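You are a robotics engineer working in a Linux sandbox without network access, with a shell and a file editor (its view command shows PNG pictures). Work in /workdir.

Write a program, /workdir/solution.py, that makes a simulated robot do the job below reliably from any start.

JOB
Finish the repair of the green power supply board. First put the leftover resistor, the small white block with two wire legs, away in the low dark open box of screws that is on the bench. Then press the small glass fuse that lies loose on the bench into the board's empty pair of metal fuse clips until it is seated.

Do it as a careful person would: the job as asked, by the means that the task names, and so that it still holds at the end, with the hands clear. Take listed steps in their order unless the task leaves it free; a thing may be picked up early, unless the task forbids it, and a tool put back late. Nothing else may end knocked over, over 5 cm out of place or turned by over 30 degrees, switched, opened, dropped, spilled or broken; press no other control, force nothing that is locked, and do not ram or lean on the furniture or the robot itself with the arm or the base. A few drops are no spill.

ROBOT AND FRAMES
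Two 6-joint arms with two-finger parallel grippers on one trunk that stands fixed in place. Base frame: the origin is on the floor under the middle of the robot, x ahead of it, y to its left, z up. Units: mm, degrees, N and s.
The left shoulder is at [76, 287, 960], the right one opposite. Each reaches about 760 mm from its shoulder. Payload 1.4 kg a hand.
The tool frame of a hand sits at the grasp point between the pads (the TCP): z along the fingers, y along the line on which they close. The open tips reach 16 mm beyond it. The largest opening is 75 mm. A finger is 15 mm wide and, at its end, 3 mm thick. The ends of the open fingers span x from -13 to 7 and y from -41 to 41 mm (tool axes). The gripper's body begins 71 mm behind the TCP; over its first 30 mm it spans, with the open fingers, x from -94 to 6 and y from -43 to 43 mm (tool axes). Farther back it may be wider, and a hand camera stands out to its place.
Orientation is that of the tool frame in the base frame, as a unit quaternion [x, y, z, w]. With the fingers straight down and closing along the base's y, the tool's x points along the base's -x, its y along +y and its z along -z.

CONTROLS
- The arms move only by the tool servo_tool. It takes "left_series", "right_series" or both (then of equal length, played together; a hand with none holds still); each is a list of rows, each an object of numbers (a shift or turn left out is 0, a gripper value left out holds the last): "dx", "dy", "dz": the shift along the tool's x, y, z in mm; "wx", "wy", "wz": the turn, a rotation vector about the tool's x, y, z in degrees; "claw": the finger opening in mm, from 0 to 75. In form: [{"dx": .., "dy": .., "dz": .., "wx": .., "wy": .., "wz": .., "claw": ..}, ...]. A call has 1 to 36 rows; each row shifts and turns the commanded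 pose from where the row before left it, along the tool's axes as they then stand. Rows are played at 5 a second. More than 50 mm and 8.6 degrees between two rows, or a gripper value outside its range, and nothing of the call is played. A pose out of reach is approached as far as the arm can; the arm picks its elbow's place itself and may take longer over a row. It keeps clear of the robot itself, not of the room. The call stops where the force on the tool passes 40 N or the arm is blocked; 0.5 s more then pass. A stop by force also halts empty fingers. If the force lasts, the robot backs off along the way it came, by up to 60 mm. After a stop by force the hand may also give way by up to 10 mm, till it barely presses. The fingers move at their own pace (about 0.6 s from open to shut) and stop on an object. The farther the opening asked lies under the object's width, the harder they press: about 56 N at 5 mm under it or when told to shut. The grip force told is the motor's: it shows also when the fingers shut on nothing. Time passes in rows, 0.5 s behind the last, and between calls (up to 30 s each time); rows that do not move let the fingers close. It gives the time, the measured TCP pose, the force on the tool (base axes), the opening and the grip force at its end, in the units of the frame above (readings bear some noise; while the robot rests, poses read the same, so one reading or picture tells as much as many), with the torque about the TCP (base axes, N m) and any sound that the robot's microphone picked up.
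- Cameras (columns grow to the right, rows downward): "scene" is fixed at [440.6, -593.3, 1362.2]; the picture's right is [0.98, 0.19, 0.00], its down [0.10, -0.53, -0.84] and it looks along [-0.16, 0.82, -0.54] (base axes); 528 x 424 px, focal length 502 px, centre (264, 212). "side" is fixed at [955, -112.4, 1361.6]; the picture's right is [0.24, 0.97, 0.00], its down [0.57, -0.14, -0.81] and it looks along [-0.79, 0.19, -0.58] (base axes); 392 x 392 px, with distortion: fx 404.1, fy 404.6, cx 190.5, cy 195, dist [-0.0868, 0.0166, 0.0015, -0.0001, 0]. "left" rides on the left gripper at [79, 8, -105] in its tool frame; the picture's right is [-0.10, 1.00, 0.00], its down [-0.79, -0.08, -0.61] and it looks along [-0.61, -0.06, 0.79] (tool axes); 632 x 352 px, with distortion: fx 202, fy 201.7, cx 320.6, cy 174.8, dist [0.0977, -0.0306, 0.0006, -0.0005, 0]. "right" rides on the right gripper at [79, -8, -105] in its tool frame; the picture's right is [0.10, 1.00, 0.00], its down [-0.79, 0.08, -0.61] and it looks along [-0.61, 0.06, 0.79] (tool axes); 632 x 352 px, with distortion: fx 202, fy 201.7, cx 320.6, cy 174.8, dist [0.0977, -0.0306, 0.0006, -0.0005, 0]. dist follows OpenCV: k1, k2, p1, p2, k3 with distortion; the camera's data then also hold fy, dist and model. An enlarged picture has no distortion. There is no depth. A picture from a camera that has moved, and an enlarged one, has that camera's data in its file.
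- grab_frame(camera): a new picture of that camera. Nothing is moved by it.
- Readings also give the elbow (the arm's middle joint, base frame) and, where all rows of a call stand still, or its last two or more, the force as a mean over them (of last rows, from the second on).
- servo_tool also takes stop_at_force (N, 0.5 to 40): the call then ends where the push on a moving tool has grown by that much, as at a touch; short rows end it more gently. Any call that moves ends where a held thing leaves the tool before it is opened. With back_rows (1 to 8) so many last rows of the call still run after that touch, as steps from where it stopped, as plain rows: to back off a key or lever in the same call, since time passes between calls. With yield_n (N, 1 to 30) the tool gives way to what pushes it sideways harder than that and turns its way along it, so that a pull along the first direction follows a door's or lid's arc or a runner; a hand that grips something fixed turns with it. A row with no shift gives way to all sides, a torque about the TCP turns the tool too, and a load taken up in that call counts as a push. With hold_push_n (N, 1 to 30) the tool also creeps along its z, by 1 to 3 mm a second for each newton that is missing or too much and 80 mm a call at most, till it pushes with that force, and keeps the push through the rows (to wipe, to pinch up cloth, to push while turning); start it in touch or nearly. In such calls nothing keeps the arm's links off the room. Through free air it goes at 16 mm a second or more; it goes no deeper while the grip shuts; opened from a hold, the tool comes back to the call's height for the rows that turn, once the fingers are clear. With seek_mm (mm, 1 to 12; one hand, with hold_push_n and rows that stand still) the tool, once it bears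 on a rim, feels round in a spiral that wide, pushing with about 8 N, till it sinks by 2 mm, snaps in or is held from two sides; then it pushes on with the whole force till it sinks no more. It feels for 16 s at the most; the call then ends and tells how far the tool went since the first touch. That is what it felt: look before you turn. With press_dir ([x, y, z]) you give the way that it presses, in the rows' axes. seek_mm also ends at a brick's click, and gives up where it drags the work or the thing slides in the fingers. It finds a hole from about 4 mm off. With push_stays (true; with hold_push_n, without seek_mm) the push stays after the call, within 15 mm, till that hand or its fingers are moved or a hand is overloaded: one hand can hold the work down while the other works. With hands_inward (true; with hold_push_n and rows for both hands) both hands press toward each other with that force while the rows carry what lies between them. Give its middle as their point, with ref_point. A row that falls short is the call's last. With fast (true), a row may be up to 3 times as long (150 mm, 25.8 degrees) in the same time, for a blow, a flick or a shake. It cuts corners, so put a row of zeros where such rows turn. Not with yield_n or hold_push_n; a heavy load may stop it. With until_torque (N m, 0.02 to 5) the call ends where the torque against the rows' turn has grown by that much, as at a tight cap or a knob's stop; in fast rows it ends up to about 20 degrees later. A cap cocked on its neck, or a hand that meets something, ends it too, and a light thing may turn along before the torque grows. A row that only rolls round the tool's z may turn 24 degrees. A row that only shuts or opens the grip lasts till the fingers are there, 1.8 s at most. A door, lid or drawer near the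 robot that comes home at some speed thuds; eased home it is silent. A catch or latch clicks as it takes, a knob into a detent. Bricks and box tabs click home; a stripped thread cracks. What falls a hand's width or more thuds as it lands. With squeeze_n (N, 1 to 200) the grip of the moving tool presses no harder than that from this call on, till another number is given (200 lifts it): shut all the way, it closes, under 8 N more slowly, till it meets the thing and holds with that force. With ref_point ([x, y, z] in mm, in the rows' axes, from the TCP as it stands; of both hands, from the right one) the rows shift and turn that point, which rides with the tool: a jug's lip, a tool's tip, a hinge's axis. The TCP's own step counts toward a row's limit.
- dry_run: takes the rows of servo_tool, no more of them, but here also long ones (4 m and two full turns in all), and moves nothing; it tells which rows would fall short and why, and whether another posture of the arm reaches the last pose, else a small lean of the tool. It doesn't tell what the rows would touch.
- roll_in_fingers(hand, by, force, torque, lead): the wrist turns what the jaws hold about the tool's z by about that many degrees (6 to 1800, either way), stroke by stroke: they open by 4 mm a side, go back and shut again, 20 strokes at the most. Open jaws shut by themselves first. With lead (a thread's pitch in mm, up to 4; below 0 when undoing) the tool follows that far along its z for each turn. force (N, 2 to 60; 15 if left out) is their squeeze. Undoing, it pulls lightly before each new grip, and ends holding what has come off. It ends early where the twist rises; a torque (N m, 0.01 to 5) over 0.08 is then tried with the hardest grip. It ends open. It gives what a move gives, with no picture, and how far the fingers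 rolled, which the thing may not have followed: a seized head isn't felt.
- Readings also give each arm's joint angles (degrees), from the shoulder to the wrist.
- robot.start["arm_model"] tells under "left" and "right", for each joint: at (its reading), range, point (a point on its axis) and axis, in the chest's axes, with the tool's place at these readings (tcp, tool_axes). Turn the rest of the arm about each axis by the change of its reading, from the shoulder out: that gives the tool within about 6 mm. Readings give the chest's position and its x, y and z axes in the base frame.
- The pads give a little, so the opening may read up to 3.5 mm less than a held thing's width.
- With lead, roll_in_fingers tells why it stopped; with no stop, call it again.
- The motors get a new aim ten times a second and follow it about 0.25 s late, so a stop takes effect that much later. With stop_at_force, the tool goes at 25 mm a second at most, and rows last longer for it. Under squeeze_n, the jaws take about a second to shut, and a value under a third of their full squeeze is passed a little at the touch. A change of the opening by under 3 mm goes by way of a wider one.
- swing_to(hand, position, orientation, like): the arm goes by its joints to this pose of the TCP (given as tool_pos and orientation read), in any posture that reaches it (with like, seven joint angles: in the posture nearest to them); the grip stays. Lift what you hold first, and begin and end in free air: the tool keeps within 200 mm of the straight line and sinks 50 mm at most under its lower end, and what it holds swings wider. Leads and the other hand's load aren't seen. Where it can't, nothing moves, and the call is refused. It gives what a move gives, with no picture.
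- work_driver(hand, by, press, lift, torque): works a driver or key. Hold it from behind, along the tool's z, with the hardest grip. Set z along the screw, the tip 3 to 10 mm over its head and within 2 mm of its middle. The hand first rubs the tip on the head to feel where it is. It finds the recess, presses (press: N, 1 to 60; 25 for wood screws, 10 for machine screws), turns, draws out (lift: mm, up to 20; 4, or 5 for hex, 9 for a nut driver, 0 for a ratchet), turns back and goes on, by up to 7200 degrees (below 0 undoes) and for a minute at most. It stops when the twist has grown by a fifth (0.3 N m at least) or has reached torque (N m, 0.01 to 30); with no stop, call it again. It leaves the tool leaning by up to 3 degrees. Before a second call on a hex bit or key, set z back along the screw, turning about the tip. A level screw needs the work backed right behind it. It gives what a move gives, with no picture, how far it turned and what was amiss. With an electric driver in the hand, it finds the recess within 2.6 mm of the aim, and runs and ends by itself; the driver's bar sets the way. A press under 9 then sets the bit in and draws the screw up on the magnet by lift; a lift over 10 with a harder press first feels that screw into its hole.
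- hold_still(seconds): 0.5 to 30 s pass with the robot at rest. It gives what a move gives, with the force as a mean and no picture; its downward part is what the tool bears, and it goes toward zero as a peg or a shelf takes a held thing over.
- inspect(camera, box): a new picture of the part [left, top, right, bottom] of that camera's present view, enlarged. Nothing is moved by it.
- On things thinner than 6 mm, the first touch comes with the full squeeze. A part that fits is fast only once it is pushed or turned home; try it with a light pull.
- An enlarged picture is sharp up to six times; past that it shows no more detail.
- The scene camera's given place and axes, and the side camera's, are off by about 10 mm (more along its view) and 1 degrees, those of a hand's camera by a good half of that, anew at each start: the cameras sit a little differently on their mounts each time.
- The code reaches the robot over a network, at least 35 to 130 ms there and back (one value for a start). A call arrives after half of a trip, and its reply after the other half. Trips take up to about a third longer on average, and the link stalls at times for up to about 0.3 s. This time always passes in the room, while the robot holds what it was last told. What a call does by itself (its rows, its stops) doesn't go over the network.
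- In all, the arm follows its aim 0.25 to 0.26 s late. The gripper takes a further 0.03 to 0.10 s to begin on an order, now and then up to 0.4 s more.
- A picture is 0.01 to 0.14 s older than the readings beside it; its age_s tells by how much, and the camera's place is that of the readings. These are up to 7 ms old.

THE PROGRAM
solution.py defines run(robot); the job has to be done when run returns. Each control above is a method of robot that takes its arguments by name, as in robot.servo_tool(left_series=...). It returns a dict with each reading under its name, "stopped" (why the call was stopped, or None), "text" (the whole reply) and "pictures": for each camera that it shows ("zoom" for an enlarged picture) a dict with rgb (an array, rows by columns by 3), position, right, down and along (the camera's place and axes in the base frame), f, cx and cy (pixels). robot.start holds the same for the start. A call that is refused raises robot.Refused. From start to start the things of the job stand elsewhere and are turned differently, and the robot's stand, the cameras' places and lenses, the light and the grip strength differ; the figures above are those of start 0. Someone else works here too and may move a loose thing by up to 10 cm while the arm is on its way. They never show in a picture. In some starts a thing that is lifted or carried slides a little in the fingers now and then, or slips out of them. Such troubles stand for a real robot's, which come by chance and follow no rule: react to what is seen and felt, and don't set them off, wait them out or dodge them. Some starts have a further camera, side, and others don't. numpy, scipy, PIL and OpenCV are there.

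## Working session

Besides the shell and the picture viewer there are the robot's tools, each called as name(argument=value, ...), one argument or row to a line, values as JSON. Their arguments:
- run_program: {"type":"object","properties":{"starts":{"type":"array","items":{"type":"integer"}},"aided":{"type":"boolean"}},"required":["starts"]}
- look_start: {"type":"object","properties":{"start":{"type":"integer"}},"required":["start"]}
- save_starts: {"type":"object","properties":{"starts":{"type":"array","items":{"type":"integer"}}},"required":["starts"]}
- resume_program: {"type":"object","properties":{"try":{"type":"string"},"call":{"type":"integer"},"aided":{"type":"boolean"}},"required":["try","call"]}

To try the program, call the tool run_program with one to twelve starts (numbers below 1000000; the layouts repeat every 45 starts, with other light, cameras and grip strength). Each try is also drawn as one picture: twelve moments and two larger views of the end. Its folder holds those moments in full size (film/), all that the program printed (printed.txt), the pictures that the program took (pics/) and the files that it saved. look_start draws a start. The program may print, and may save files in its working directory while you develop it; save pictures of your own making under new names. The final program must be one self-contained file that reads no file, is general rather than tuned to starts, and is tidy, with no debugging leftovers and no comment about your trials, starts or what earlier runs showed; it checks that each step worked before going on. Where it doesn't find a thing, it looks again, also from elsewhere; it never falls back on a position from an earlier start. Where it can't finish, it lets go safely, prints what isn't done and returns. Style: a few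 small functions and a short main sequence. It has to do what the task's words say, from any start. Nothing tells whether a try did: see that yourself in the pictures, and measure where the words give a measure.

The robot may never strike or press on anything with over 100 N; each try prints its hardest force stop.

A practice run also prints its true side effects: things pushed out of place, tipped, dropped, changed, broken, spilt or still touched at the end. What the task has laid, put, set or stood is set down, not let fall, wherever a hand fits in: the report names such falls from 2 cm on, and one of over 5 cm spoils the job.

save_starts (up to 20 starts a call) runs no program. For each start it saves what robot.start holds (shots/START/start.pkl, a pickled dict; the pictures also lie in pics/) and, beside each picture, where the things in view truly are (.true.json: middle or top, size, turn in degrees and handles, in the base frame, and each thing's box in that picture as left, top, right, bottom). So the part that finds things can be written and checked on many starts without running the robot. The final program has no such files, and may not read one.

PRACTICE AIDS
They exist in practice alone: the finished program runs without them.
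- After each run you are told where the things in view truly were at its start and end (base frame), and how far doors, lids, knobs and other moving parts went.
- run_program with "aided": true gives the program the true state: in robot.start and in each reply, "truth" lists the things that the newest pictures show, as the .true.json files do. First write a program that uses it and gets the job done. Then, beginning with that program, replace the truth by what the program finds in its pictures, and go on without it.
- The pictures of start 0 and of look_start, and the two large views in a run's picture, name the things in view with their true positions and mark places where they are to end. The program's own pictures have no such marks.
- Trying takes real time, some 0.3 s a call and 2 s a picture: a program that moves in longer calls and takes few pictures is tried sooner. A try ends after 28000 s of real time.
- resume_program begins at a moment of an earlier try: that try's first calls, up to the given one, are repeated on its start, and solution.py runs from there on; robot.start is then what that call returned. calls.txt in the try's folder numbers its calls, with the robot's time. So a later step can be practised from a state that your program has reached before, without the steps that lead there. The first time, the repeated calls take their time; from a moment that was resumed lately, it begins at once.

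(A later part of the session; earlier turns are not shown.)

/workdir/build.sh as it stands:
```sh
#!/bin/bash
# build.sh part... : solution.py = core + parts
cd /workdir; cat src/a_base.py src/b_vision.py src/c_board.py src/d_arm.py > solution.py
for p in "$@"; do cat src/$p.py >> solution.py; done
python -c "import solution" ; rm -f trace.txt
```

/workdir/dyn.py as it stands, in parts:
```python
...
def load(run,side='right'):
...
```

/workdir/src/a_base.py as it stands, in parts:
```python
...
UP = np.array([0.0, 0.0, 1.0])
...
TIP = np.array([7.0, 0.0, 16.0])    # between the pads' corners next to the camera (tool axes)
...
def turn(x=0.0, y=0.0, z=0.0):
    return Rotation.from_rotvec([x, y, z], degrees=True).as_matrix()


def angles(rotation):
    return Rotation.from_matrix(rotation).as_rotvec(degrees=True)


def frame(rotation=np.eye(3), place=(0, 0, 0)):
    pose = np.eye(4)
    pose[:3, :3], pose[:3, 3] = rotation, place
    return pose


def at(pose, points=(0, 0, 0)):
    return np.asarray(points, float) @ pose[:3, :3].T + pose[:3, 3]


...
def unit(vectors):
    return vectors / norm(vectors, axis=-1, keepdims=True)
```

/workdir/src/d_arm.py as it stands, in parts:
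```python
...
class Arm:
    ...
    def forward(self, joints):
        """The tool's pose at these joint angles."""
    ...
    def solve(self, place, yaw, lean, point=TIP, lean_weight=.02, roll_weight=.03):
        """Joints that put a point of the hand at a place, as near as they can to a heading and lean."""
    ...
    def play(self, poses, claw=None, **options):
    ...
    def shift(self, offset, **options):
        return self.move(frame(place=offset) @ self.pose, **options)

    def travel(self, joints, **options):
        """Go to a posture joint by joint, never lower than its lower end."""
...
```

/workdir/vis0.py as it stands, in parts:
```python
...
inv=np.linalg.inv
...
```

```bash
cd /workdir; cat > dyn2.py <<'EOF'
from dyn import *
for run in ('runs/014_start0','runs/014_start3','runs/014_start7'):
    o=load(run)
    g=[i for i,e in enumerate(o) if e['tag']=='go']
    print(run,g)
    for a,b in ((g[0],g[-1]),(g[-1],len(o))):
        E=o[a:b];lag=np.array([e['qc']-e['qm'] for e in E]);q=np.array([e['qm'] for e in E]);dq=np.diff(q,axis=0);L=lag[1:]
        up=np.array([np.median(L[dq[:,j]>.25,j]) for j in range(6)]);dn=np.array([np.median(L[dq[:,j]<-.25,j]) for j in range(6)])
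        sd=np.array([np.r_[L[dq[:,j]>.25,j]-up[j],L[dq[:,j]<-.25,j]-dn[j]].std() for j in range(6)])
        print(' q',q[0],'half',(up-dn)/2,'bias',(up+dn)/2,'sd',sd,'range',(lag.max(0)-lag.min(0))/2)
        for name in 'AB':
            X=[];Y=[]
            for e,l in zip(E,lag):
                J=e['J'].copy();J[:3]*=57.3/1000
                M=-np.linalg.inv(J.T)[:3] if name=='A' else -np.linalg.pinv(J[:3].T)
                X.append(np.c_[M*l,np.eye(3)]);Y.append(e['W'][:3])
            X=np.concatenate(X);Y=np.concatenate(Y);k=np.linalg.lstsq(X,Y,rcond=None)[0]
            print('   ',name,k,'rms',(X@k-Y).reshape(-1,3).std(0),Y.reshape(-1,3).std(0))
EOF
python dyn2.py; python dyn.py runs/014_start0 98 148 | cut -c1-140
```

```text
runs/014_start0 [0, 98]
 q [ 14.89  25.41  85.84  62.55  69.16 -73.8 ] half [0.21 0.71 0.52 0.32 0.31 0.31] bias [ 0.01 -0.12  0.08 -0.07  0.07 -0.01] sd [0.09 0.1  0.21 0.15 0.2  0.18] range [0.37 0.86 0.94 0.62 0.6  0.55]
    A [ 0.16  0.82  0.77  0.03  0.65  0.29 -0.87 -0.17 -0.26] rms [2.07 0.66 0.73] [3.81 0.96 1.3 ]
    B [ 0.59  0.6   3.96  0.55 -0.66  0.25 -0.86 -0.16 -0.32] rms [2.37 0.83 0.89] [3.81 0.96 1.3 ]
 q [29.95 51.29 39.29 65.87 93.76  9.16] half [0.12 0.66 0.37 0.41 0.2  0.23] bias [ 0.08 -0.1   0.08 -0.04  2.77  3.03] sd [ 0.15  6.98 11.57  7.14  0.88  1.13] range [ 0.63 19.72 38.36 20.77  1.91  2.04]
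    A [ 0.57  0.19 -0.08  0.09 -0.24 -0.04  0.3   0.06 -0.42] rms [6.52 4.09 2.59] [6.96 4.38 2.24]
    B [  0.37  -0.24  -0.28  -0.46  -2.79 -10.8   -0.39  -0.24  -0.25] rms [6.88 4.35 2.2 ] [6.96 4.38 2.24]
runs/014_start3 [1, 99]
 q [ 14.52  24.63  86.9   62.62  69.17 -73.83] half [0.21 0.68 0.44 0.35 0.25 0.29] bias [-0.1   0.01 -0.08  0.   -0.04 -0.11] sd [0.09 0.11 0.16 0.18 0.14 0.16] range [0.37 0.84 0.81 0.6  0.5  0.53]
    A [ 0.76  1.03  0.83 -0.04 -0.05  0.26  0.67 -0.13  0.2 ] rms [2.   0.63 0.79] [3.87 1.03 1.28]
    B [ 1.07  0.83  4.87  1.24 -0.51  0.92  0.81  0.02  0.04] rms [2.4  0.75 1.03] [3.87 1.03 1.28]
 q [29.86 51.8  38.17 66.14 93.52  9.31] half [0.13 0.72 0.22 0.32 0.23 0.24] bias [ 0.07  0.66 -0.65  0.33  2.43  2.85] sd [ 0.11  8.44 10.34  6.29  0.9   1.06] range [ 0.6  32.17 66.27 34.62  1.85  1.94]
    A [ 0.66  0.11 -0.03  0.01 -0.47  0.14  0.43  0.04 -0.34] rms [6.52 4.08 2.43] [6.77 4.24 2.16]
    B [ 1.07  0.11  0.1   0.09 -0.42 -3.08  0.03 -0.28 -0.16] rms [6.72 4.2  2.23] [6.77 4.24 2.16]
runs/014_start7 [0, 98]
 q [ 14.65  25.44  85.74  62.33  68.9  -74.15] half [0.2  0.69 0.48 0.29 0.28 0.34] bias [ 0.1  -0.16 -0.03  0.04 -0.05  0.16] sd [0.08 0.18 0.26 0.22 0.14 0.16] range [0.31 1.1  0.99 0.7  0.54 0.5 ]
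    A [ 0.88  0.69  0.78 -0.17 -1.03  0.06 -0.56  0.06 -0.09] rms [2.03 0.65 0.97] [3.7  1.   1.42]
    B [ 1.22  0.74  4.32  1.28  0.39 -0.75 -0.55  0.1   0.05] rms [2.14 0.74 0.99] [3.7  1.   1.42]
 q [29.67 52.73 37.22 67.01 93.4   9.22] half [0.14 0.8  0.44 0.4  0.2  0.26] bias [ 0.33 -0.52  0.73 -0.4   3.19  3.26] sd [ 0.13  7.1  12.3   7.35  1.05  0.99] range [ 0.7  20.74 42.23 21.3   1.95  2.16]
    A [ 0.73  0.17 -0.06  0.04 -1.12  0.38  0.35  0.2  -0.47] rms [5.92 3.77 2.61] [6.33 4.04 2.14]
    B [ 1.41  0.1   0.09  0.15  2.    4.96  0.3   0.19 -0.28] rms [6.29 3.99 2.19] [6.33 4.04 2.14]
go cmd-x [-0.1  0.4 -4. ] q [29.95 51.29 39.29 65.87 93.76  9.16] lag [ 0.1   1.21 -1.45  0.99  0.26  0.34] tau [ 0.56 -2.51 -4.09 -3.84 -0.
z cmd-x [-0.7 -0.  -5.5] q [29.95 51.53 39.08 65.84 93.76  9.17] lag [ 0.09  0.66 -0.09  0.18  0.25  0.34] tau [ 0.39  0.87  0.82  0.51 -0.1
z cmd-x [ 0.6  0.5 -2.7] q [29.95 51.54 40.17 65.33 93.68  9.22] lag [ 0.1   0.38 -0.09 -0.13  0.33  0.29] tau [-0.12  0.24 -0.16 -0.4   0.0
z cmd-x [0.7 0.3 0.5] q [29.97 51.73 41.07 64.6  93.69  9.25] lag [ 0.07 -0.05  0.03 -0.19  0.33  0.25] tau [-0.4   1.05  1.53  1.31  0.14 -
z cmd-x [0.7 0.7 3.4] q [29.94 51.72 42.27 63.68 93.71  9.25] lag [ 0.1  -0.25 -0.2  -0.01  0.31  0.26] tau [ 0.02  1.55  2.5   2.25 -0.02 -
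z cmd-x [0.6 0.6 4. ] q [29.95 52.03 42.36 63.53 93.75  9.26] lag [ 0.09 -0.75  0.61 -0.59  0.27  0.24] tau [-0.03  0.16  0.53  0.59  0.05 -
z cmd-x [0.4 0.2 5. ] q [29.95 51.89 43.43 62.56 93.62  9.17] lag [ 0.09 -0.77  0.41 -0.33  0.4   0.34] tau [ 0.1   1.32  2.08  1.83 -0.03 -
z cmd-x [0.9 0.4 5.5] q [30.01 51.85 44.16 62.05 93.84  9.3 ] lag [ 0.03 -0.87  0.51 -0.52  0.18  0.2 ] tau [ 0.37  0.89  1.92  1.89 -0.06 -
z cmd-x [0.7 0.5 5.1] q [29.99 51.78 44.76 61.52 93.83  9.28] lag [ 0.05 -0.93  0.71 -0.65  0.19  0.21] tau [ 0.1   0.83  1.26  1.05 -0.03 -
z cmd-x [0.4 0.4 6.7] q [29.96 51.7  44.73 61.48 93.75  9.26] lag [ 0.08 -0.72 -0.06  0.06  0.27  0.23] tau [ 0.01 -1.75 -2.38 -1.9   0.03  
z cmd-x [0.  0.7 6.3] q [29.89 51.65 44.19 61.93 93.65  9.21] lag [ 0.15 -0.53 -0.35  0.3   0.36  0.29] tau [ 0.32 -2.09 -3.1  -2.61 -0.07  
z cmd-x [ 0.  -0.   5.9] q [29.98 51.59 43.68 62.29 93.76  9.27] lag [ 0.06 -0.3  -0.71  0.65  0.25  0.23] tau [ 0.03 -1.11 -0.76 -0.23  0.0
z cmd-x [-0.4 -0.2  1.9] q [29.98 51.53 42.37 63.28 93.77  9.24] lag [ 0.06 -0.06 -0.32  0.39  0.25  0.26] tau [-0.02 -1.04 -1.31 -1.01  0.0
z cmd-x [-0.6 -0.3 -2.1] q [29.95 51.36 41.27 64.14 93.65  9.2 ] lag [ 0.09  0.32 -0.19  0.29  0.36  0.31] tau [ 0.1  -1.93 -3.07 -2.77  0.0
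z cmd-x [-1.  -0.5 -5.5] q [29.95 51.42 39.88 65.11 93.68  9.29] lag [0.1  0.52 0.17 0.1  0.34 0.21] tau [ 0.33 -0.96 -1.81 -1.79 -0.09  0.1
z cmd-x [-0.8 -0.6 -4.3] q [30.   51.58 39.27 65.6  93.81  9.33] lag [ 0.04  0.63 -0.31  0.43  0.21  0.18] tau [ 0.17 -1.79 -3.21 -3.13 -0.0
z cmd-x [-0.5 -0.1 -4.7] q [29.97 51.67 38.44 66.35 93.8   9.3 ] lag [ 0.07  0.85 -0.63  0.53  0.22  0.21] tau [-0.21 -2.31 -3.46 -3.12  0.1
z cmd-x [-0.7 -0.5 -5.7] q [29.97 52.31 36.43 67.67 93.69  9.31] lag [0.08 0.55 0.15 0.08 0.33 0.19] tau [ 0.5  -1.45 -2.39 -2.31 -0.13  0.1
z cmd-x [-0.8 -0.2 -5. ] q [29.93 52.55 35.56 68.3  93.67  9.28] lag [ 0.11  0.7  -0.29  0.37  0.34  0.23] tau [-0.07  0.03  0.14  0.19  0.0
z cmd-x [-1.4 -0.8 -4.9] q [29.96 53.45 33.32 69.65 93.68  9.3 ] lag [ 0.09  0.23  0.56 -0.01  0.33  0.2 ] tau [-0.06  0.7   1.03  0.99  0.0
z cmd-x [-1.2 -0.7 -5. ] q [29.96 53.77 32.09 70.53 93.66  9.18] lag [0.08 0.4  0.26 0.14 0.36 0.33] tau [ 0.33 -1.05 -1.89 -2.02 -0.08  0.1
z cmd-x [ 0.  0. -1.] q [29.99 53.85 33.3  70.03 93.77  9.25] lag [ 0.06 -0.17  0.57 -0.39  0.25  0.26] tau [ 0.21  1.21  1.82  1.77 -0.04 -
z cmd-x [1.  0.6 6.7] q [29.99 54.1  35.02 69.06 93.79  9.32] lag [ 0.06 -0.84  0.22 -0.38  0.23  0.19] tau [-0.15  1.72  2.46  2.27  0.07 -
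z cmd-x [0.6 0.9 6.5] q [29.93 53.93 35.89 68.37 93.77  9.26] lag [ 0.11 -1.01  0.58 -0.56  0.25  0.24] tau [-0.13 -1.36 -1.75 -1.51  0.11  
z cmd-x [-0.1 -0.2  5.5] q [29.98 53.97 36.2  67.86 93.72  9.3 ] lag [ 0.07 -1.35  1.42 -0.9   0.3   0.21] tau [-0.25  0.7   1.75  1.97  0.1
r cmd-x [ 0.6 -0.1  1.5] q [30.04 53.57 36.14 67.73 93.82  9.3 ] lag [-0.   -0.14 -0.03 -0.07  0.19  0.2 ] tau [-0.08 -1.51 -1.62 -1.2   0.0
r cmd-x [-1.9 -1.4 -8.1] q [30.02 54.08 33.22 68.77 93.82  9.31] lag [ 0.02  0.2   1.29 -0.36  0.2   0.19] tau [-0.17 -1.46 -2.25 -2.21  0.0
r cmd-x [-1.1 -0.4 -6.2] q [29.93 54.86 32.11 69.43 93.67  9.27] lag [ 0.11  0.33  0.67 -0.22  0.34  0.23] tau [ 0.35 -2.08 -3.31 -3.35 -0.0
r cmd-x [-1.3 -0.  -5.7] q [29.92 55.89 30.3  70.26 93.77  9.24] lag [ 0.12  0.31  0.58 -0.15  0.24  0.25] tau [ 0.5  -1.97 -3.24 -3.43 -0.1
r cmd-x [-1.3 -0.2 -5.5] q [29.93 57.06 28.11 71.28 93.78  9.26] lag [ 0.1   0.26  0.64 -0.15  0.23  0.24] tau [ 0.04 -1.43 -2.22 -2.35  0.0
r cmd-x [-0.7 -0.2 -4.4] q [29.93 58.51 25.5  72.65 93.7   9.28] lag [ 0.1   0.09  0.76 -0.32  0.31  0.22] tau [ 0.06 -1.74 -2.51 -2.68 -0. 
r cmd-x [-1.1 -0.5 -6.2] q [29.98 59.98 22.26 74.1  93.83  9.29] lag [ 0.05  0.24  0.85 -0.23  0.18  0.2 ] tau [ 0.24 -0.78 -1.48 -1.88 -0.0
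r cmd-x [-0.9 -0.7 -5.4] q [29.97 61.23 19.99 75.06 93.72  9.28] lag [ 0.06  1.49 -1.86  1.28  0.29  0.21] tau [-0.16 -0.17 -0.63 -0.98  0.0
r cmd-x [-0.8 -0.6 -0.3] q [29.99 61.99 19.51 75.68 93.77  9.25] lag [ 0.04 -1.78  3.6  -1.82  0.24  0.24] tau [ 0.42 -0.27  0.55  1.19 -0.0
r cmd-x [2.1 1.6 8.8] q [29.9  60.15 25.03 73.6  93.66  9.18] lag [ 0.13 -1.54  1.24 -1.28  0.35  0.31] tau [-0.12  0.56  1.96  2.76  0.09 -
r cmd-x [0.2 0.6 7.1] q [29.92 59.11 26.76 72.42 93.73  9.27] lag [ 0.11 -1.82  2.04 -1.33  0.28  0.23] tau [ 0.06  1.53  2.61  2.97  0.02 -
r cmd-x [ 0.2 -0.   4.9] q [29.98 57.69 29.05 71.29 93.72  9.29] lag [ 0.06 -1.51  1.92 -1.23  0.3   0.2 ] tau [ 0.13  1.69  2.6   2.7  -0.0
r cmd-x [0.7 0.1 6.5] q [30.01 56.43 31.81 69.96 93.8   9.34] lag [ 0.03 -1.26  1.07 -0.81  0.22  0.16] tau [ 0.04  1.36  2.14  2.19 -0.01 -
r cmd-x [ 0.  -0.4  6.3] q [30.02 56.05 32.47 69.67 93.8   9.35] lag [ 0.02 -1.81  2.15 -1.34  0.21  0.15] tau [ 0.2   1.05  2.06  2.28 -0.0
r cmd-x [0.2 0.4 6.7] q [29.96 54.72 35.12 68.36 93.78  9.29] lag [ 0.08 -1.32  1.11 -0.78  0.23  0.21] tau [-0.18  1.03  2.16  2.36  0.05 -
r cmd-x [0.5 0.2 6.4] q [29.99 53.82 36.73 67.64 93.79  9.32] lag [ 0.05 -1.23  1.   -0.77  0.22  0.18] tau [-0.27  1.63  2.54  2.42  0.12 -
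r cmd-x [0.6 0.  6.8] q [30.02 53.   38.34 66.85 93.8   9.35] lag [ 0.02 -1.18  0.81 -0.63  0.21  0.16] tau [-0.    1.25  2.05  1.94  0.03 -
r cmd-x [1.  0.5 6.1] q [30.   52.05 39.94 66.2  93.8   9.33] lag [ 0.05 -0.95  0.55 -0.6   0.22  0.18] tau [ 0.31  1.44  2.18  1.95 -0.07  
r cmd-x [ 0.9 -0.1  6.2] q [30.07 51.24 41.5  65.33 93.86  9.36] lag [-0.02 -0.84  0.26 -0.3   0.16  0.15] tau [ 0.24  1.88  3.57  3.46 -0.0
r cmd-x [1.1 0.4 4.9] q [30.03 50.5  42.56 65.01 93.85  9.33] lag [ 0.02 -0.76  0.43 -0.54  0.18  0.19] tau [ 0.15  1.74  3.47  3.38 -0.03 -
r cmd-x [1.4 0.6 3.3] q [29.98 50.58 42.09 65.11 93.66  9.19] lag [ 0.07 -0.17 -0.33 -0.08  0.36  0.33] tau [ 0.56 -1.82 -1.98 -1.39 -0.15  
r cmd-x [ 0.5 -0.  -2.6] q [29.99 50.33 41.37 65.07 93.67  9.24] lag [ 0.06  0.77 -0.88  0.54  0.35  0.27] tau [ 0.21 -0.84 -1.39 -1.28 -0.0
r cmd-x [-0.4 -0.6 -5.4] q [30.03 51.17 39.28 66.01 93.8   9.24] lag [ 0.01  0.65 -0.11  0.2   0.22  0.27] tau [ 0.53 -1.57 -2.36 -2.11 -0.1
r cmd-x [-0.6 -0.8 -4.4] q [30.04 51.92 38.12 66.41 93.8   9.24] lag [ 0.01  0.65 -0.34  0.43  0.22  0.26] tau [-0.06 -1.17 -1.98 -1.9   0.0
t cmd-x [-0.9  0.2 -6.4] q [30.1  51.83 37.84 66.67 93.88  9.4 ] lag [ 0.11  0.76 -0.11  0.2   0.2   0.26] tau [ 0.46 -0.99 -2.05 -2.15 -0.1
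```

```bash
cd /workdir; sed -n '1,26p;99,150p' runs/014_start0/trace.txt | cut -c1-150
```

```text
  play t3.1 r 12 d [ 177.4 -109.  -106.1] got [ 176.5 -108.3 -102.4] tip [ 439.2 -179.4  903.7] F [0.7 0.9 0.3] w 20.1 20   
  play t3.9 r 1 d [ 0.   0.  -2.5] got [ 1.2  0.3 -0.7] tip [ 440.5 -179.1  903. ] F [0.4 1.7 0.4] w 20.1 None   
  play t4.6 r 1 d [ 0.   0.  -2.5] got [ 0.9  0.  -1.9] tip [ 441.4 -179.1  901.1] F [-0.9  0.3  1.7] w 20.1 None   
  play t5.4 r 1 d [ 0.   0.  -2.5] got [-0.3 -0.1 -2.2] tip [ 441.1 -179.2  898.9] F [ 0.3 -0.1  0.9] w 20.1 None   
  play t6.2 r 1 d [ 0.   0.  -2.5] got [ 0.2  0.2 -2.5] tip [ 441.3 -179.   896.4] F [0.6 0.7 1.7] w 20.1 None   
  play t6.9 r 1 d [ 0.   0.  -2.5] got [-0.4 -0.3 -2.9] tip [ 440.9 -179.3  893.5] F [-0.8  0.5  1.7] w 20.1 None   
  play t7.7 r 1 d [ 0.   0.  -2.5] got [ 0.9  0.4 -2.3] tip [ 441.8 -178.9  891.2] F [-0.2  0.3  2.2] w 20.1 None   
  play t8.4 r 1 d [ 0.   0.  -2.5] got [-1.  -0.4 -2.9] tip [ 440.8 -179.3  888.3] F [0.8 1.2 1.5] w 20.1 None   
  play t9.2 r 1 d [ 0.   0.  -2.5] got [ 0.4  0.1 -2.2] tip [ 441.2 -179.2  886.1] F [-0.2  1.   2. ] w 20.1 None   
  play t9.9 r 1 d [0.  0.  2.5] got [-0.1 -0.1  0.2] tip [ 441.1 -179.3  886.3] F [-2.5  0.6  0.5] w 20.1 None   
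  play t10.7 r 1 d [0.  0.  2.5] got [-1.2 -0.3  0.1] tip [ 439.8 -179.6  886.4] F [-2.8 -0.1 -0.7] w 20.1 None   
  play t11.4 r 1 d [0.  0.  2.5] got [-0.9 -0.5  0.6] tip [ 438.8 -180.1  887. ] F [-8.8 -1.9 -0.8] w 20.1 None   
  play t12.2 r 1 d [0.  0.  2.5] got [-0.2 -0.2  2.1] tip [ 438.6 -180.3  889.1] F [-3.1  0.4 -1.5] w 20.1 None   
  play t12.9 r 1 d [0.  0.  2.5] got [0.  0.1 2. ] tip [ 438.6 -180.2  891.1] F [-6.7  0.3 -2.6] w 20.1 None   
  play t13.7 r 1 d [0.  0.  2.5] got [-0.3  0.6  1.6] tip [ 438.2 -179.6  892.7] F [-6.  -1.2 -3. ] w 20.1 None   
  play t14.4 r 1 d [0.  0.  2.5] got [ 0.2 -0.5  2.2] tip [ 438.4 -180.1  894.9] F [-3.9  1.  -1.7] w 20.1 None   
  play t15.2 r 1 d [0.  0.  2.5] got [-0.2  0.   1.5] tip [ 438.2 -180.1  896.4] F [-2.7 -0.6 -0.3] w 20.1 None   
  play t16.0 r 1 d [0.  0.  2.5] got [-0.6 -0.3  1. ] tip [ 437.5 -180.4  897.4] F [-1.9  0.1 -3. ] w 20.1 None   
  play t16.7 r 1 d [0.  0.  2.5] got [-0.1  0.1  2.3] tip [ 437.4 -180.3  899.7] F [-1.7 -0.2 -2.1] w 20.1 None   
  play t17.5 r 1 d [0.  0.  2.5] got [ 0.4 -0.3  2.5] tip [ 437.8 -180.6  902.2] F [-1.5  0.8 -1.8] w 20.1 None   
  play t18.2 r 1 d [0.  0.  2.5] got [0.2 0.2 2.6] tip [ 438.  -180.4  904.8] F [-0.3 -0.1 -2.2] w 20.1 None   
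  play t19.1 r 1 d [ 0.   0.  -2.5] got [ 0.   0.2 -0.3] tip [ 438.  -180.2  904.5] F [ 1.3 -0.1  0.3] w 20.1 None   
  play t19.8 r 1 d [ 0.   0.  -2.5] got [ 1.2 -0.1  0.1] tip [ 439.3 -180.3  904.6] F [2.3 1.2 0.1] w 20.1 None   
  play t20.6 r 1 d [ 0.   0.  -2.5] got [ 0.2 -0.2 -2. ] tip [ 439.5 -180.5  902.6] F [3.3 0.8 1.5] w 20.1 None   
  play t21.3 r 1 d [ 0.   0.  -2.5] got [ 0.  -0.1 -2.5] tip [ 439.6 -180.6  900.1] F [2.8 1.  1.1] w 20.1 None   
  play t22.1 r 1 d [1.4 0.5 0. ] got [ 0.3  0.2 -0.2] tip [ 439.9 -180.4  899.9] F [-3.2  0.2  0.3] w 20.1 None   
  play t78.8 r 8 d [ 72.4 138.7  34.2] got [ 71.3 138.8  41.6] tip [519.2 -39.7 927.4] F [-12.7  -8.6  -4.6] w 20.1 20   
  play t79.6 r 1 d [ 0.   0.  -2.5] got [ 0.6  0.4 -1. ] tip [519.8 -39.3 926.4] F [2.  0.2 1.7] w 20.1 None   
  play t80.3 r 1 d [ 0.   0.  -2.5] got [-1.3 -0.5 -5.3] tip [518.4 -39.9 921.1] F [-1.5 -0.8  0.6] w 20.1 None   
  play t81.1 r 1 d [ 0.   0.  -2.5] got [-0.1  0.2 -5.7] tip [518.2 -39.7 915.4] F [4.3 3.2 1.9] w 20.1 None   
  play t81.9 r 1 d [ 0.   0.  -2.5] got [ 0.  -0.4 -5.4] tip [518.1 -40.2 910. ] F [8.  4.4 2.6] w 20.1 None   
  play t82.6 r 1 d [ 0.   0.  -2.5] got [ 0.1  0.1 -3.1] tip [518.1 -40.1 906.9] F [2.2 1.3 0.2] w 20.1 None   
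  play t83.4 r 1 d [ 0.   0.  -2.5] got [ 0.2  0.4 -3.5] tip [518.3 -39.7 903.4] F [6.5 3.4 2.1] w 20.1 None   
  play t84.1 r 1 d [ 0.   0.  -2.5] got [-0.4 -0.2 -3. ] tip [517.9 -40.  900.4] F [7.2 3.2 1.2] w 20.1 None   
  play t84.9 r 1 d [ 0.   0.  -2.5] got [ 0.2 -0.1 -2.1] tip [518.1 -40.1 898.3] F [3.9 2.  1.4] w 20.1 None   
  play t85.6 r 1 d [0.  0.  2.5] got [0.3 0.1 0.9] tip [518.4 -39.9 899.2] F [-6.5 -3.8 -2.9] w 20.1 None   
  play t86.5 r 1 d [0.  0.  2.5] got [ 0.3 -0.3  2.9] tip [518.8 -40.2 902.1] F [-8.8 -5.7 -3.4] w 20.1 None   
  play t87.2 r 1 d [0.  0.  2.5] got [0.  0.7 2.9] tip [518.8 -39.5 905. ] F [-0.5 -0.4 -2.2] w 20.1 None   
  play t88.0 r 1 d [0.  0.  2.5] got [0.4 0.2 6.5] tip [519.3 -39.2 911.5] F [-3.5 -2.  -1.9] w 20.1 None   
  play t88.7 r 1 d [0.  0.  2.5] got [0.2 0.1 6.5] tip [519.6 -39.  918. ] F [-9.6 -5.7 -3.4] w 20.1 None   
  play t89.5 r 1 d [0.  0.  2.5] got [0.4 0.2 5.9] tip [520.1 -38.8 923.9] F [-6.  -4.2 -1.7] w 20.1 None   
  play t90.2 r 1 d [0.  0.  2.5] got [-0.2  0.1  1.3] tip [519.9 -38.7 925.2] F [-10.9  -6.7  -3.3] w 20.1 None   
  play t91.0 r 1 d [0.  0.  2.5] got [-0.3 -0.5  2.9] tip [519.6 -39.2 928.1] F [-11.1  -5.9  -4.4] w 20.1 None   
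  play t91.7 r 1 d [0.  0.  2.5] got [0.3 0.5 3.5] tip [519.9 -38.7 931.6] F [-7.7 -5.5 -2.8] w 20.1 None   
  play t92.5 r 1 d [0.  0.  2.5] got [ 0.1 -0.3  1.8] tip [520.  -39.  933.4] F [0.6 0.4 0. ] w 20.1 None   
  play t93.2 r 1 d [0.  0.  2.5] got [0.6 0.6 2.4] tip [520.6 -38.4 935.8] F [3.3 1.9 1.3] w 20.1 None   
  play t94.0 r 1 d [0.  0.  2.5] got [-0.2 -0.1  2.6] tip [520.4 -38.5 938.4] F [-6.8 -4.7 -2.1] w 20.1 None   
  play t94.8 r 1 d [ 0.   0.  -2.5] got [-1.2 -0.7 -6.5] tip [519.  -39.3 931.9] F [6.5 3.2 2.4] w 20.1 None   
  play t95.5 r 1 d [ 0.   0.  -2.5] got [ -1.   -0.6 -10.2] tip [517.8 -40.1 921.7] F [7.9 4.7 3.2] w 20.1 None   
  play t96.4 r 1 d [ 0.   0.  -2.5] got [ 0.5 -0.3 -2.3] tip [518.3 -40.4 919.4] F [-5.3 -2.8 -2.5] w 20.1 None   
  play t97.1 r 1 d [ 0.   0.  -2.5] got [ 0.7  1.1 -1.5] tip [519.  -39.2 917.9] F [7.  4.4 1.1] w 20.1 None   
  play t97.9 r 1 d [1.3 0.7 0. ] got [0.6 0.7 4. ] tip [519.8 -38.5 921.9] F [-4.1 -2.2 -2.9] w 20.1 None   
  play t98.6 r 1 d [1.3 0.7 0. ] got [3.8 2.  9.6] tip [523.9 -36.3 931.5] F [-7.9 -4.2 -2.8] w 20.1 None   
  play t99.6 r 1 d [1.3 0.7 0. ] got [ 0.5 -0.3 -1.9] tip [524.3 -36.6 929.6] F [-11.3  -7.2  -3.8] w 20.1 None   
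  play t100.3 r 1 d [1.3 0.7 0. ] got [ 1.5  0.4 -0.6] tip [525.8 -36.2 929. ] F [-11.6  -7.7  -3.6] w 20.1 None   
  play t101.1 r 1 d [1.3 0.7 0. ] got [ 1.3  0.9 -0.2] tip [527.1 -35.3 928.8] F [-8.2 -4.7 -2.6] w 20.1 None   
  play t101.8 r 1 d [1.3 0.7 0. ] got [ 0.8  0.7 -1.1] tip [527.9 -34.6 927.7] F [-9.4 -5.5 -3.2] w 20.1 None   
  play t102.6 r 1 d [1.3 0.7 0. ] got [1.7 1.1 1.8] tip [529.7 -33.5 929.5] F [-6.7 -4.3 -1.5] w 20.1 None   
  play t103.3 r 1 d [1.3 0.7 0. ] got [ 1.1  0.9 -0.8] tip [530.8 -32.6 928.7] F [-3.8 -1.9 -0.3] w 20.1 None   
  play t104.2 r 1 d [-1.3 -0.7  0. ] got [-1.4 -0.8 -5.1] tip [529.1 -33.5 923.6] F [ 5.3  2.  -0.5] w 20.1 None   
  play t104.9 r 1 d [-1.3 -0.7  0. ] got [-4.2 -3.  -9.1] tip [524.5 -36.7 914.5] F [10.   6.   0.6] w 20.1 None   
  play t105.8 r 1 d [-1.3 -0.7  0. ] got [0.5 0.3 1.6] tip [525.1 -36.4 916.1] F [10.7  5.9  2.5] w 20.1 None   
  play t106.5 r 1 d [-1.3 -0.7  0. ] got [-1.3 -0.1  2.2] tip [523.9 -36.4 918.3] F [9.7 5.1 2.9] w 20.1 None   
  play t107.3 r 1 d [-1.3 -0.7  0. ] got [-1.8 -0.9 -1.6] tip [522.1 -37.4 916.7] F [7.8 4.3 2.3] w 20.1 None   
  play t108.1 r 1 d [-1.3 -0.7  0. ] got [-0.6 -0.2  0.2] tip [521.5 -37.6 916.9] F [8.4 4.3 1.7] w 20.1 None   
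  play t108.8 r 1 d [-1.3 -0.7  0. ] got [-1.5 -1.5 -0.5] tip [520.  -39.1 916.4] F [8.3 5.  1.6] w 20.1 None   
  play t109.6 r 1 d [-1.3 -0.7  0. ] got [-1.6 -0.6  0.3] tip [518.4 -39.7 916.7] F [8.2 5.2 2.8] w 20.1 None   
  play t110.3 r 1 d [-1.3 -0.7  0. ] got [-1.4 -0.5 -0.4] tip [517.  -40.2 916.3] F [6.9 3.9 2.2] w 20.1 None   
  play t111.1 r 1 d [-1.3 -0.7  0. ] got [-1.7 -1.2  0.7] tip [515.3 -41.4 917. ] F [7.2 3.3 2.6] w 20.1 None   
  play t111.8 r 1 d [-1.3 -0.7  0. ] got [-1.2 -0.2 -0.2] tip [514.1 -41.6 916.8] F [12.6  6.5  3.2] w 20.1 None   
  play t112.6 r 1 d [-1.3 -0.7  0. ] got [-1.5 -1.2  1.3] tip [512.6 -42.8 918.1] F [12.3  6.6  3. ] w 20.1 None   
  play t113.3 r 1 d [1.3 0.7 0. ] got [1.  0.5 1.6] tip [513.7 -42.2 919.7] F [-3.9 -3.5 -3.4] w 20.1 None   
  play t114.1 r 1 d [1.3 0.7 0. ] got [2.2 1.4 6. ] tip [516.1 -40.6 925.7] F [-4.3 -3.  -1.6] w 20.1 None   
  play t114.8 r 1 d [1.3 0.7 0. ] got [2.2 1.3 2.7] tip [518.4 -39.3 928.4] F [-6.8 -5.1 -3. ] w 20.1 None   
  play t115.6 r 1 d [1.3 0.7 0. ] got [ 1.5  0.9 -1. ] tip [519.9 -38.4 927.4] F [-6.8 -3.8 -2.2] w 20.1 None   
  play t116.3 r 1 d [-0.7  1.3  0. ] got [-0.4  0.3  2. ] tip [519.6 -38.1 929.4] F [-7.2 -5.2 -1.8] w 20.1 None   
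  play t117.1 r 1 d [-0.7  1.3  0. ] got [-0.8  1.5 -0.1] tip [518.7 -36.6 929.3] F [-6.6 -4.9 -1.7] w 20.1 None   
  play t117.9 r 1 d [-0.7  1.3  0. ] got [-0.2  1.3  0. ] tip [518.5 -35.3 929.3] F [-2.5 -1.7 -0.8] w 20.1 None   
```

```bash
cd /workdir; cat > dyn3.py <<'EOF'
from dyn import *
for run in ('runs/014_start0','runs/014_start3','runs/014_start7'):
    o=load(run)
    g=[i for i,e in enumerate(o) if e['tag']=='go']
    print(run,g)
    for a,b in ((g[0],g[0]+73),(g[-1],g[-1]+73)):
        E=o[a:b];E=[e for e in E if e['q'][2]>28];lag=np.array([e['qc']-e['q'] for e in E]);q=np.array([e['q'] for e in E]);dq=np.diff(q,axis=0);L=lag[1:]
        print(' ik-read',np.mean([e['qm']-e['q'] for e in E],0),np.std([e['qm']-e['q'] for e in E],0))
        up=np.array([np.median(L[dq[:,j]>.15,j]) for j in range(6)]);dn=np.array([np.median(L[dq[:,j]<-.15,j]) for j in range(6)])
        sd=np.array([np.r_[L[dq[:,j]>.15,j]-up[j],L[dq[:,j]<-.15,j]-dn[j]].std() for j in range(6)])
        print(' q',q[0],'half',(up-dn)/2,'bias',(up+dn)/2,'sd',sd,'range',(lag.max(0)-lag.min(0))/2)
        tau=np.array([e['tau'] for e in E])
        print('  corr',[round(np.corrcoef(lag[:,j],tau[:,j])[0,1],2) for j in range(6)],'slope',np.array([np.polyfit(lag[:,j],tau[:,j],1)[0] for j in range(6)]))
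        if run.endswith('t0') and a>0:
            for e,l in list(zip(E,lag))[:26]: print(e['q'],l,e['W'],e['tau'])
EOF
python dyn3.py 2>/dev/null
```

```text
runs/014_start0 [0, 98]
 ik-read [-0.02  0.01 -0.02  0.02 -0.01 -0.03] [0.04 0.06 0.08 0.09 0.05 0.06]
 q [ 14.9  25.5  85.7  62.7  69.2 -73.8] half [0.2  0.72 0.54 0.34  nan 0.32] bias [ 0.03 -0.1   0.03 -0.02   nan -0.17] sd [0.08 0.07 0.12 0.09  nan 0.05] range [0.3  0.88 0.83 0.58 0.14 0.42]
  corr [np.float64(0.2), np.float64(-0.37), np.float64(0.83), np.float64(-0.68), np.float64(-0.23), np.float64(0.1)] slope [ 0.37 -0.46  2.32 -1.9  -0.32  0.08]
 ik-read [-0.02  0.03 -0.05  0.02  0.01 -0.02] [0.04 0.12 0.23 0.15 0.06 0.05]
 q [29.9 51.3 39.3 65.9 93.7  9.2] half [0.19 0.75 0.34 0.37  nan 0.3 ] bias [-0.01 -0.32  0.28 -0.19   nan -0.03] sd [0.05 0.52 0.57 0.32  nan 0.03] range [0.3  1.53 1.89 1.22 0.36 0.42]
  corr [np.float64(0.45), np.float64(-0.6), np.float64(0.53), np.float64(-0.66), np.float64(-0.32), np.float64(0.51)] slope [ 0.91 -1.1   1.61 -2.76 -0.15  0.19]
[29.9 51.3 39.3 65.9 93.7  9.2] [ 0.14  1.2  -1.47  0.96  0.32  0.31] [-12.7   -8.6   -4.6    0.08  -0.02   0.09] [ 0.56 -2.51 -4.09 -3.84 -0.1   0.22]
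[30.  51.6 39.  65.9 93.7  9.3] [ 0.04  0.59 -0.01  0.11  0.32  0.2 ] [2.   0.2  1.7  0.01 0.03 0.04] [ 0.39  0.87  0.82  0.51 -0.1   0.05]
[30.  51.7 40.  65.5 93.7  9.3] [ 0.04  0.22  0.08 -0.3   0.32  0.2 ] [-1.5  -0.8   0.6  -0.01  0.02  0.1 ] [-0.12  0.24 -0.16 -0.4   0.05  0.1 ]
[30.  51.7 41.1 64.6 93.7  9.3] [ 0.04 -0.02 -0.   -0.18  0.32  0.2 ] [ 4.3   3.2   1.9  -0.01  0.06  0.05] [-0.4   1.05  1.53  1.31  0.14 -0.03]
[30.  51.8 42.1 63.8 93.7  9.3] [ 0.04 -0.33 -0.04 -0.13  0.32  0.2 ] [ 8.    4.4   2.6  -0.04  0.05  0.05] [ 0.02  1.55  2.5   2.25 -0.02 -0.01]
[30.  51.9 42.6 63.4 93.7  9.3] [ 0.04 -0.62  0.37 -0.46  0.32  0.2 ] [2.2  1.3  0.2  0.02 0.05 0.01] [-0.03  0.16  0.53  0.59  0.05 -0.03]
[30.  51.9 43.3 62.7 93.7  9.3] [ 0.04 -0.78  0.54 -0.47  0.32  0.2 ] [ 6.5   3.4   2.1  -0.01  0.03  0.03] [ 0.1   1.32  2.08  1.83 -0.03 -0.02]
[30.  51.9 44.1 62.1 93.7  9.3] [ 0.04 -0.92  0.58 -0.56  0.31  0.2 ] [7.2  3.2  1.2  0.03 0.07 0.04] [ 0.37  0.89  1.92  1.89 -0.06 -0.01]
[30.  51.7 44.8 61.5 93.7  9.3] [ 0.04 -0.84  0.68 -0.64  0.31  0.2 ] [ 3.9   2.    1.4  -0.03  0.06  0.  ] [ 0.1   0.83  1.26  1.05 -0.03 -0.02]
[30.  51.7 44.7 61.5 93.7  9.3] [ 0.04 -0.72 -0.02  0.04  0.31  0.2 ] [-6.5  -3.8  -2.9   0.04 -0.03  0.04] [ 0.01 -1.75 -2.38 -1.9   0.03  0.09]
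[29.9 51.7 44.2 61.9 93.7  9.3] [ 0.14 -0.58 -0.36  0.33  0.32  0.2 ] [-8.8  -5.7  -3.4   0.05 -0.05  0.01] [ 0.32 -2.09 -3.1  -2.61 -0.07  0.1 ]
[30.  51.6 43.7 62.3 93.7  9.3] [ 0.04 -0.31 -0.73  0.64  0.32  0.2 ] [-0.5  -0.4  -2.2   0.06  0.    0.02] [ 0.03 -1.11 -0.76 -0.23  0.05  0.01]
[30.  51.5 42.5 63.3 93.7  9.3] [ 0.04 -0.03 -0.45  0.37  0.32  0.2 ] [-3.5  -2.   -1.9   0.04 -0.04  0.02] [-0.02 -1.04 -1.31 -1.01  0.02  0.04]
[30.  51.4 41.2 64.2 93.7  9.3] [ 0.04  0.29 -0.12  0.23  0.32  0.2 ] [-9.6  -5.7  -3.4   0.08 -0.04  0.01] [ 0.1  -1.93 -3.07 -2.77  0.02  0.08]
[30.  51.3 40.1 65.  93.7  9.3] [ 0.04  0.63 -0.05  0.21  0.32  0.2 ] [-6.   -4.2  -1.7   0.03 -0.03  0.03] [ 0.33 -0.96 -1.81 -1.79 -0.09  0.1 ]
[30.  51.6 39.1 65.8 93.7  9.3] [ 0.04  0.61 -0.14  0.23  0.32  0.2 ] [-10.9   -6.7   -3.3    0.06  -0.08   0.06] [ 0.17 -1.79 -3.21 -3.13 -0.03  0.16]
[30.  51.7 38.4 66.4 93.7  9.3] [ 0.04  0.82 -0.6   0.47  0.32  0.21] [-11.1   -5.9   -4.4    0.08  -0.08   0.02] [-0.21 -2.31 -3.46 -3.12  0.1   0.08]
[30.  52.1 36.9 67.4 93.7  9.3] [ 0.04  0.76 -0.32  0.35  0.32  0.21] [-7.7  -5.5  -2.8   0.06 -0.06  0.02] [ 0.5  -1.45 -2.39 -2.31 -0.13  0.12]
[30.  52.4 35.8 68.2 93.8  9.3] [ 0.05  0.85 -0.52  0.47  0.22  0.21] [0.6  0.4  0.   0.04 0.   0.04] [-0.07  0.03  0.14  0.19  0.06  0.01]
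[30.  53.3 33.5 69.5 93.7  9.3] [0.05 0.38 0.37 0.14 0.32 0.21] [3.3  1.9  1.3  0.05 0.01 0.05] [-0.06  0.7   1.03  0.99  0.06 -0.  ]
[30.  53.7 32.2 70.5 93.7  9.3] [0.05 0.47 0.16 0.17 0.32 0.21] [-6.8  -4.7  -2.1   0.04 -0.04  0.05] [ 0.33 -1.05 -1.89 -2.02 -0.08  0.13]
[30.  54.  33.  70.2 93.7  9.3] [ 0.05 -0.32  0.88 -0.56  0.32  0.21] [ 6.5   3.2   2.4  -0.01  0.09  0.02] [ 0.21  1.21  1.82  1.77 -0.04 -0.03]
[30.  54.2 34.8 69.2 93.8  9.3] [ 0.05 -0.93  0.44 -0.51  0.22  0.21] [ 7.9   4.7   3.2  -0.02  0.09  0.05] [-0.15  1.72  2.46  2.27  0.07 -0.03]
[30.  54.  35.8 68.5 93.7  9.3] [ 0.05 -1.08  0.67 -0.69  0.32  0.21] [-5.3  -2.8  -2.5   0.08 -0.01  0.03] [-0.13 -1.36 -1.75 -1.51  0.11  0.04]
[30.  53.9 36.2 67.8 93.8  9.3] [ 0.04 -1.28  1.42 -0.84  0.22  0.21] [7.   4.4  1.1  0.   0.07 0.05] [-0.25  0.7   1.75  1.97  0.11 -0.04]
[30.  53.8 35.7 68.  93.8  9.3] [ 0.04 -0.38  0.42 -0.34  0.22  0.2 ] [-4.1  -2.2  -2.9   0.07 -0.03  0.02] [-0.08 -1.51 -1.62 -1.2   0.08  0.03]
runs/014_start3 [1, 99]
 ik-read [-0.01  0.05 -0.05  0.01 -0.02 -0.02] [0.04 0.06 0.08 0.08 0.06 0.06]
 q [ 14.6  24.7  86.8  62.8  69.2 -73.8] half [0.2  0.68 0.49 0.38  nan 0.28] bias [-0.09  0.03 -0.19  0.04   nan -0.16] sd [0.06 0.07 0.15 0.1   nan 0.05] range [0.31 0.83 0.71 0.55 0.19 0.37]
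  corr [np.float64(0.45), np.float64(-0.29), np.float64(0.79), np.float64(-0.5), np.float64(0.02), np.float64(0.01)] slope [ 0.91 -0.34  2.43 -1.36  0.03  0.01]
 ik-read [-0.01  0.05 -0.09  0.05 -0.02  0.  ] [0.04 0.15 0.29 0.2  0.07 0.05]
 q [29.9 51.9 37.9 66.3 93.5  9.3] half [0.16 0.67 0.24 0.28  nan 0.23] bias [-0.02  0.12 -0.43  0.15   nan -0.04] sd [0.09 0.31 0.6  0.29  nan 0.04] range [0.25 1.38 1.82 1.11 0.34 0.34]
  corr [np.float64(0.28), np.float64(-0.53), np.float64(0.35), np.float64(-0.51), np.float64(-0.2), np.float64(0.42)] slope [ 0.81 -1.03  1.12 -2.58 -0.13  0.24]
runs/014_start7 [0, 98]
 ik-read [-0.01  0.04 -0.04  0.02 -0.01 -0.02] [0.04 0.05 0.08 0.08 0.04 0.06]
 q [ 14.7  25.4  85.8  62.3  68.9 -74.2] half [0.15 0.69 0.49 0.26  nan 0.36] bias [ 0.1  -0.03 -0.18  0.19   nan  0.19] sd [0.14 0.08 0.14 0.09  nan 0.04] range [0.33 0.86 0.77 0.47 0.14 0.47]
  corr [np.float64(0.16), np.float64(-0.24), np.float64(0.83), np.float64(-0.63), np.float64(-0.19), np.float64(0.15)] slope [ 0.38 -0.31  2.54 -2.18 -0.42  0.11]
 ik-read [-0.02  0.01 -0.01 -0.   -0.03  0.01] [0.03 0.15 0.29 0.19 0.06 0.06]
 q [29.7 52.7 37.1 67.1 93.5  9.2] half [0.2  0.79 0.48 0.35  nan 0.35] bias [ 0.11 -0.65  0.87 -0.51   nan  0.02] sd [0.04 0.48 0.44 0.27 0.   0.02] range [0.29 1.23 1.25 0.79 0.36 0.42]
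  corr [np.float64(0.37), np.float64(-0.58), np.float64(0.69), np.float64(-0.72), np.float64(-0.17), np.float64(0.57)] slope [ 0.87 -1.    2.03 -3.08 -0.08  0.2 ]
```

```bash
cd /workdir; cat > src/x3.py <<'EOF'
SLACK = np.array([.2, .7, .5, .35, .3, .3])
def gap(pose, goal):
    return np.r_[at(goal) - at(pose), angles(goal[:3,:3] @ pose[:3,:3].T)]
def moved(pose, step):
    return frame(turn(*step[3:]) @ pose[:3,:3], at(pose) + step[:3])
def jacobian(A):
    here = A.forward(A.joints)
    return np.transpose([gap(here, A.forward(A.joints + step)) for step in .1*np.eye(6)]) / .1
def nudge(A, d, mode):
    J=jacobian(A);q0=A.joints
    if mode=='A':
        turning=np.linalg.solve(J,np.r_[d,0,0,0]);lag=A.lag
    else:
        if mode=='B': turning=np.linalg.solve(J,np.r_[d,0,0,0])
        else:
            use=[0,1,3,5] if mode=='C' else [0,1,2,5]
            turning=np.zeros(6);turning[use]=np.linalg.solve(J[[0,1,2,5]][:,use],np.r_[d,0])
        lag=SLACK*np.tanh(turning/.04)
    first=moved(A.pose,J@(lag-A.lag))
    A.play([moved(first,J@turning)])
    dq=A.joints-q0
    A.lag=np.where(abs(dq)>.15,SLACK*np.sign(dq),(lag+turning-dq).clip(-SLACK,SLACK))
def run(robot):
    A=Arm(robot,'right');R=[]
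    if A.pose[2,3]<950: A.shift((-60,0,70))
    for P,yaw,lean in (((440,-180,860.),90,22),((490,-40,890.),20,22),((520,-40,900.),20,22)):
        q0=A.joints;A.travel(A.solve(np.array(P),yaw,lean)[0],claw=20);A.lag=SLACK*np.tanh((A.joints-q0))
        rad=unit(np.array([P[0]-60,P[1]+300,0.]));B=np.array([rad,np.cross(UP,rad),UP])
        for mode in 'ABCD':
            rng=np.random.default_rng(1);E=[]
            q0=A.joints;A.travel(A.solve(np.array(P),yaw,lean)[0],claw=20);A.lag=SLACK*np.tanh((A.joints-q0))
            for k in range(7):
                goal=np.array(P)+rng.normal(0,2.5,3)
                for j in range(4):
                    if j==3: goal=goal-(0,0,9)
                    nudge(A,goal-at(A.pose,TIP),mode);E.append(B@(at(A.pose,TIP)-goal))
            E=np.array(E).reshape(-1,4,3);R.append(E)
            print(P[0],mode,'J4 %.0f'%A.joints[2],*np.sqrt((E**2).mean(0)),'max',abs(E[:,3]).max(0))
    pickle.dump(R,open('res.pkl','wb'))
EOF
./build.sh hooks x3
```

```text
(no output)
```

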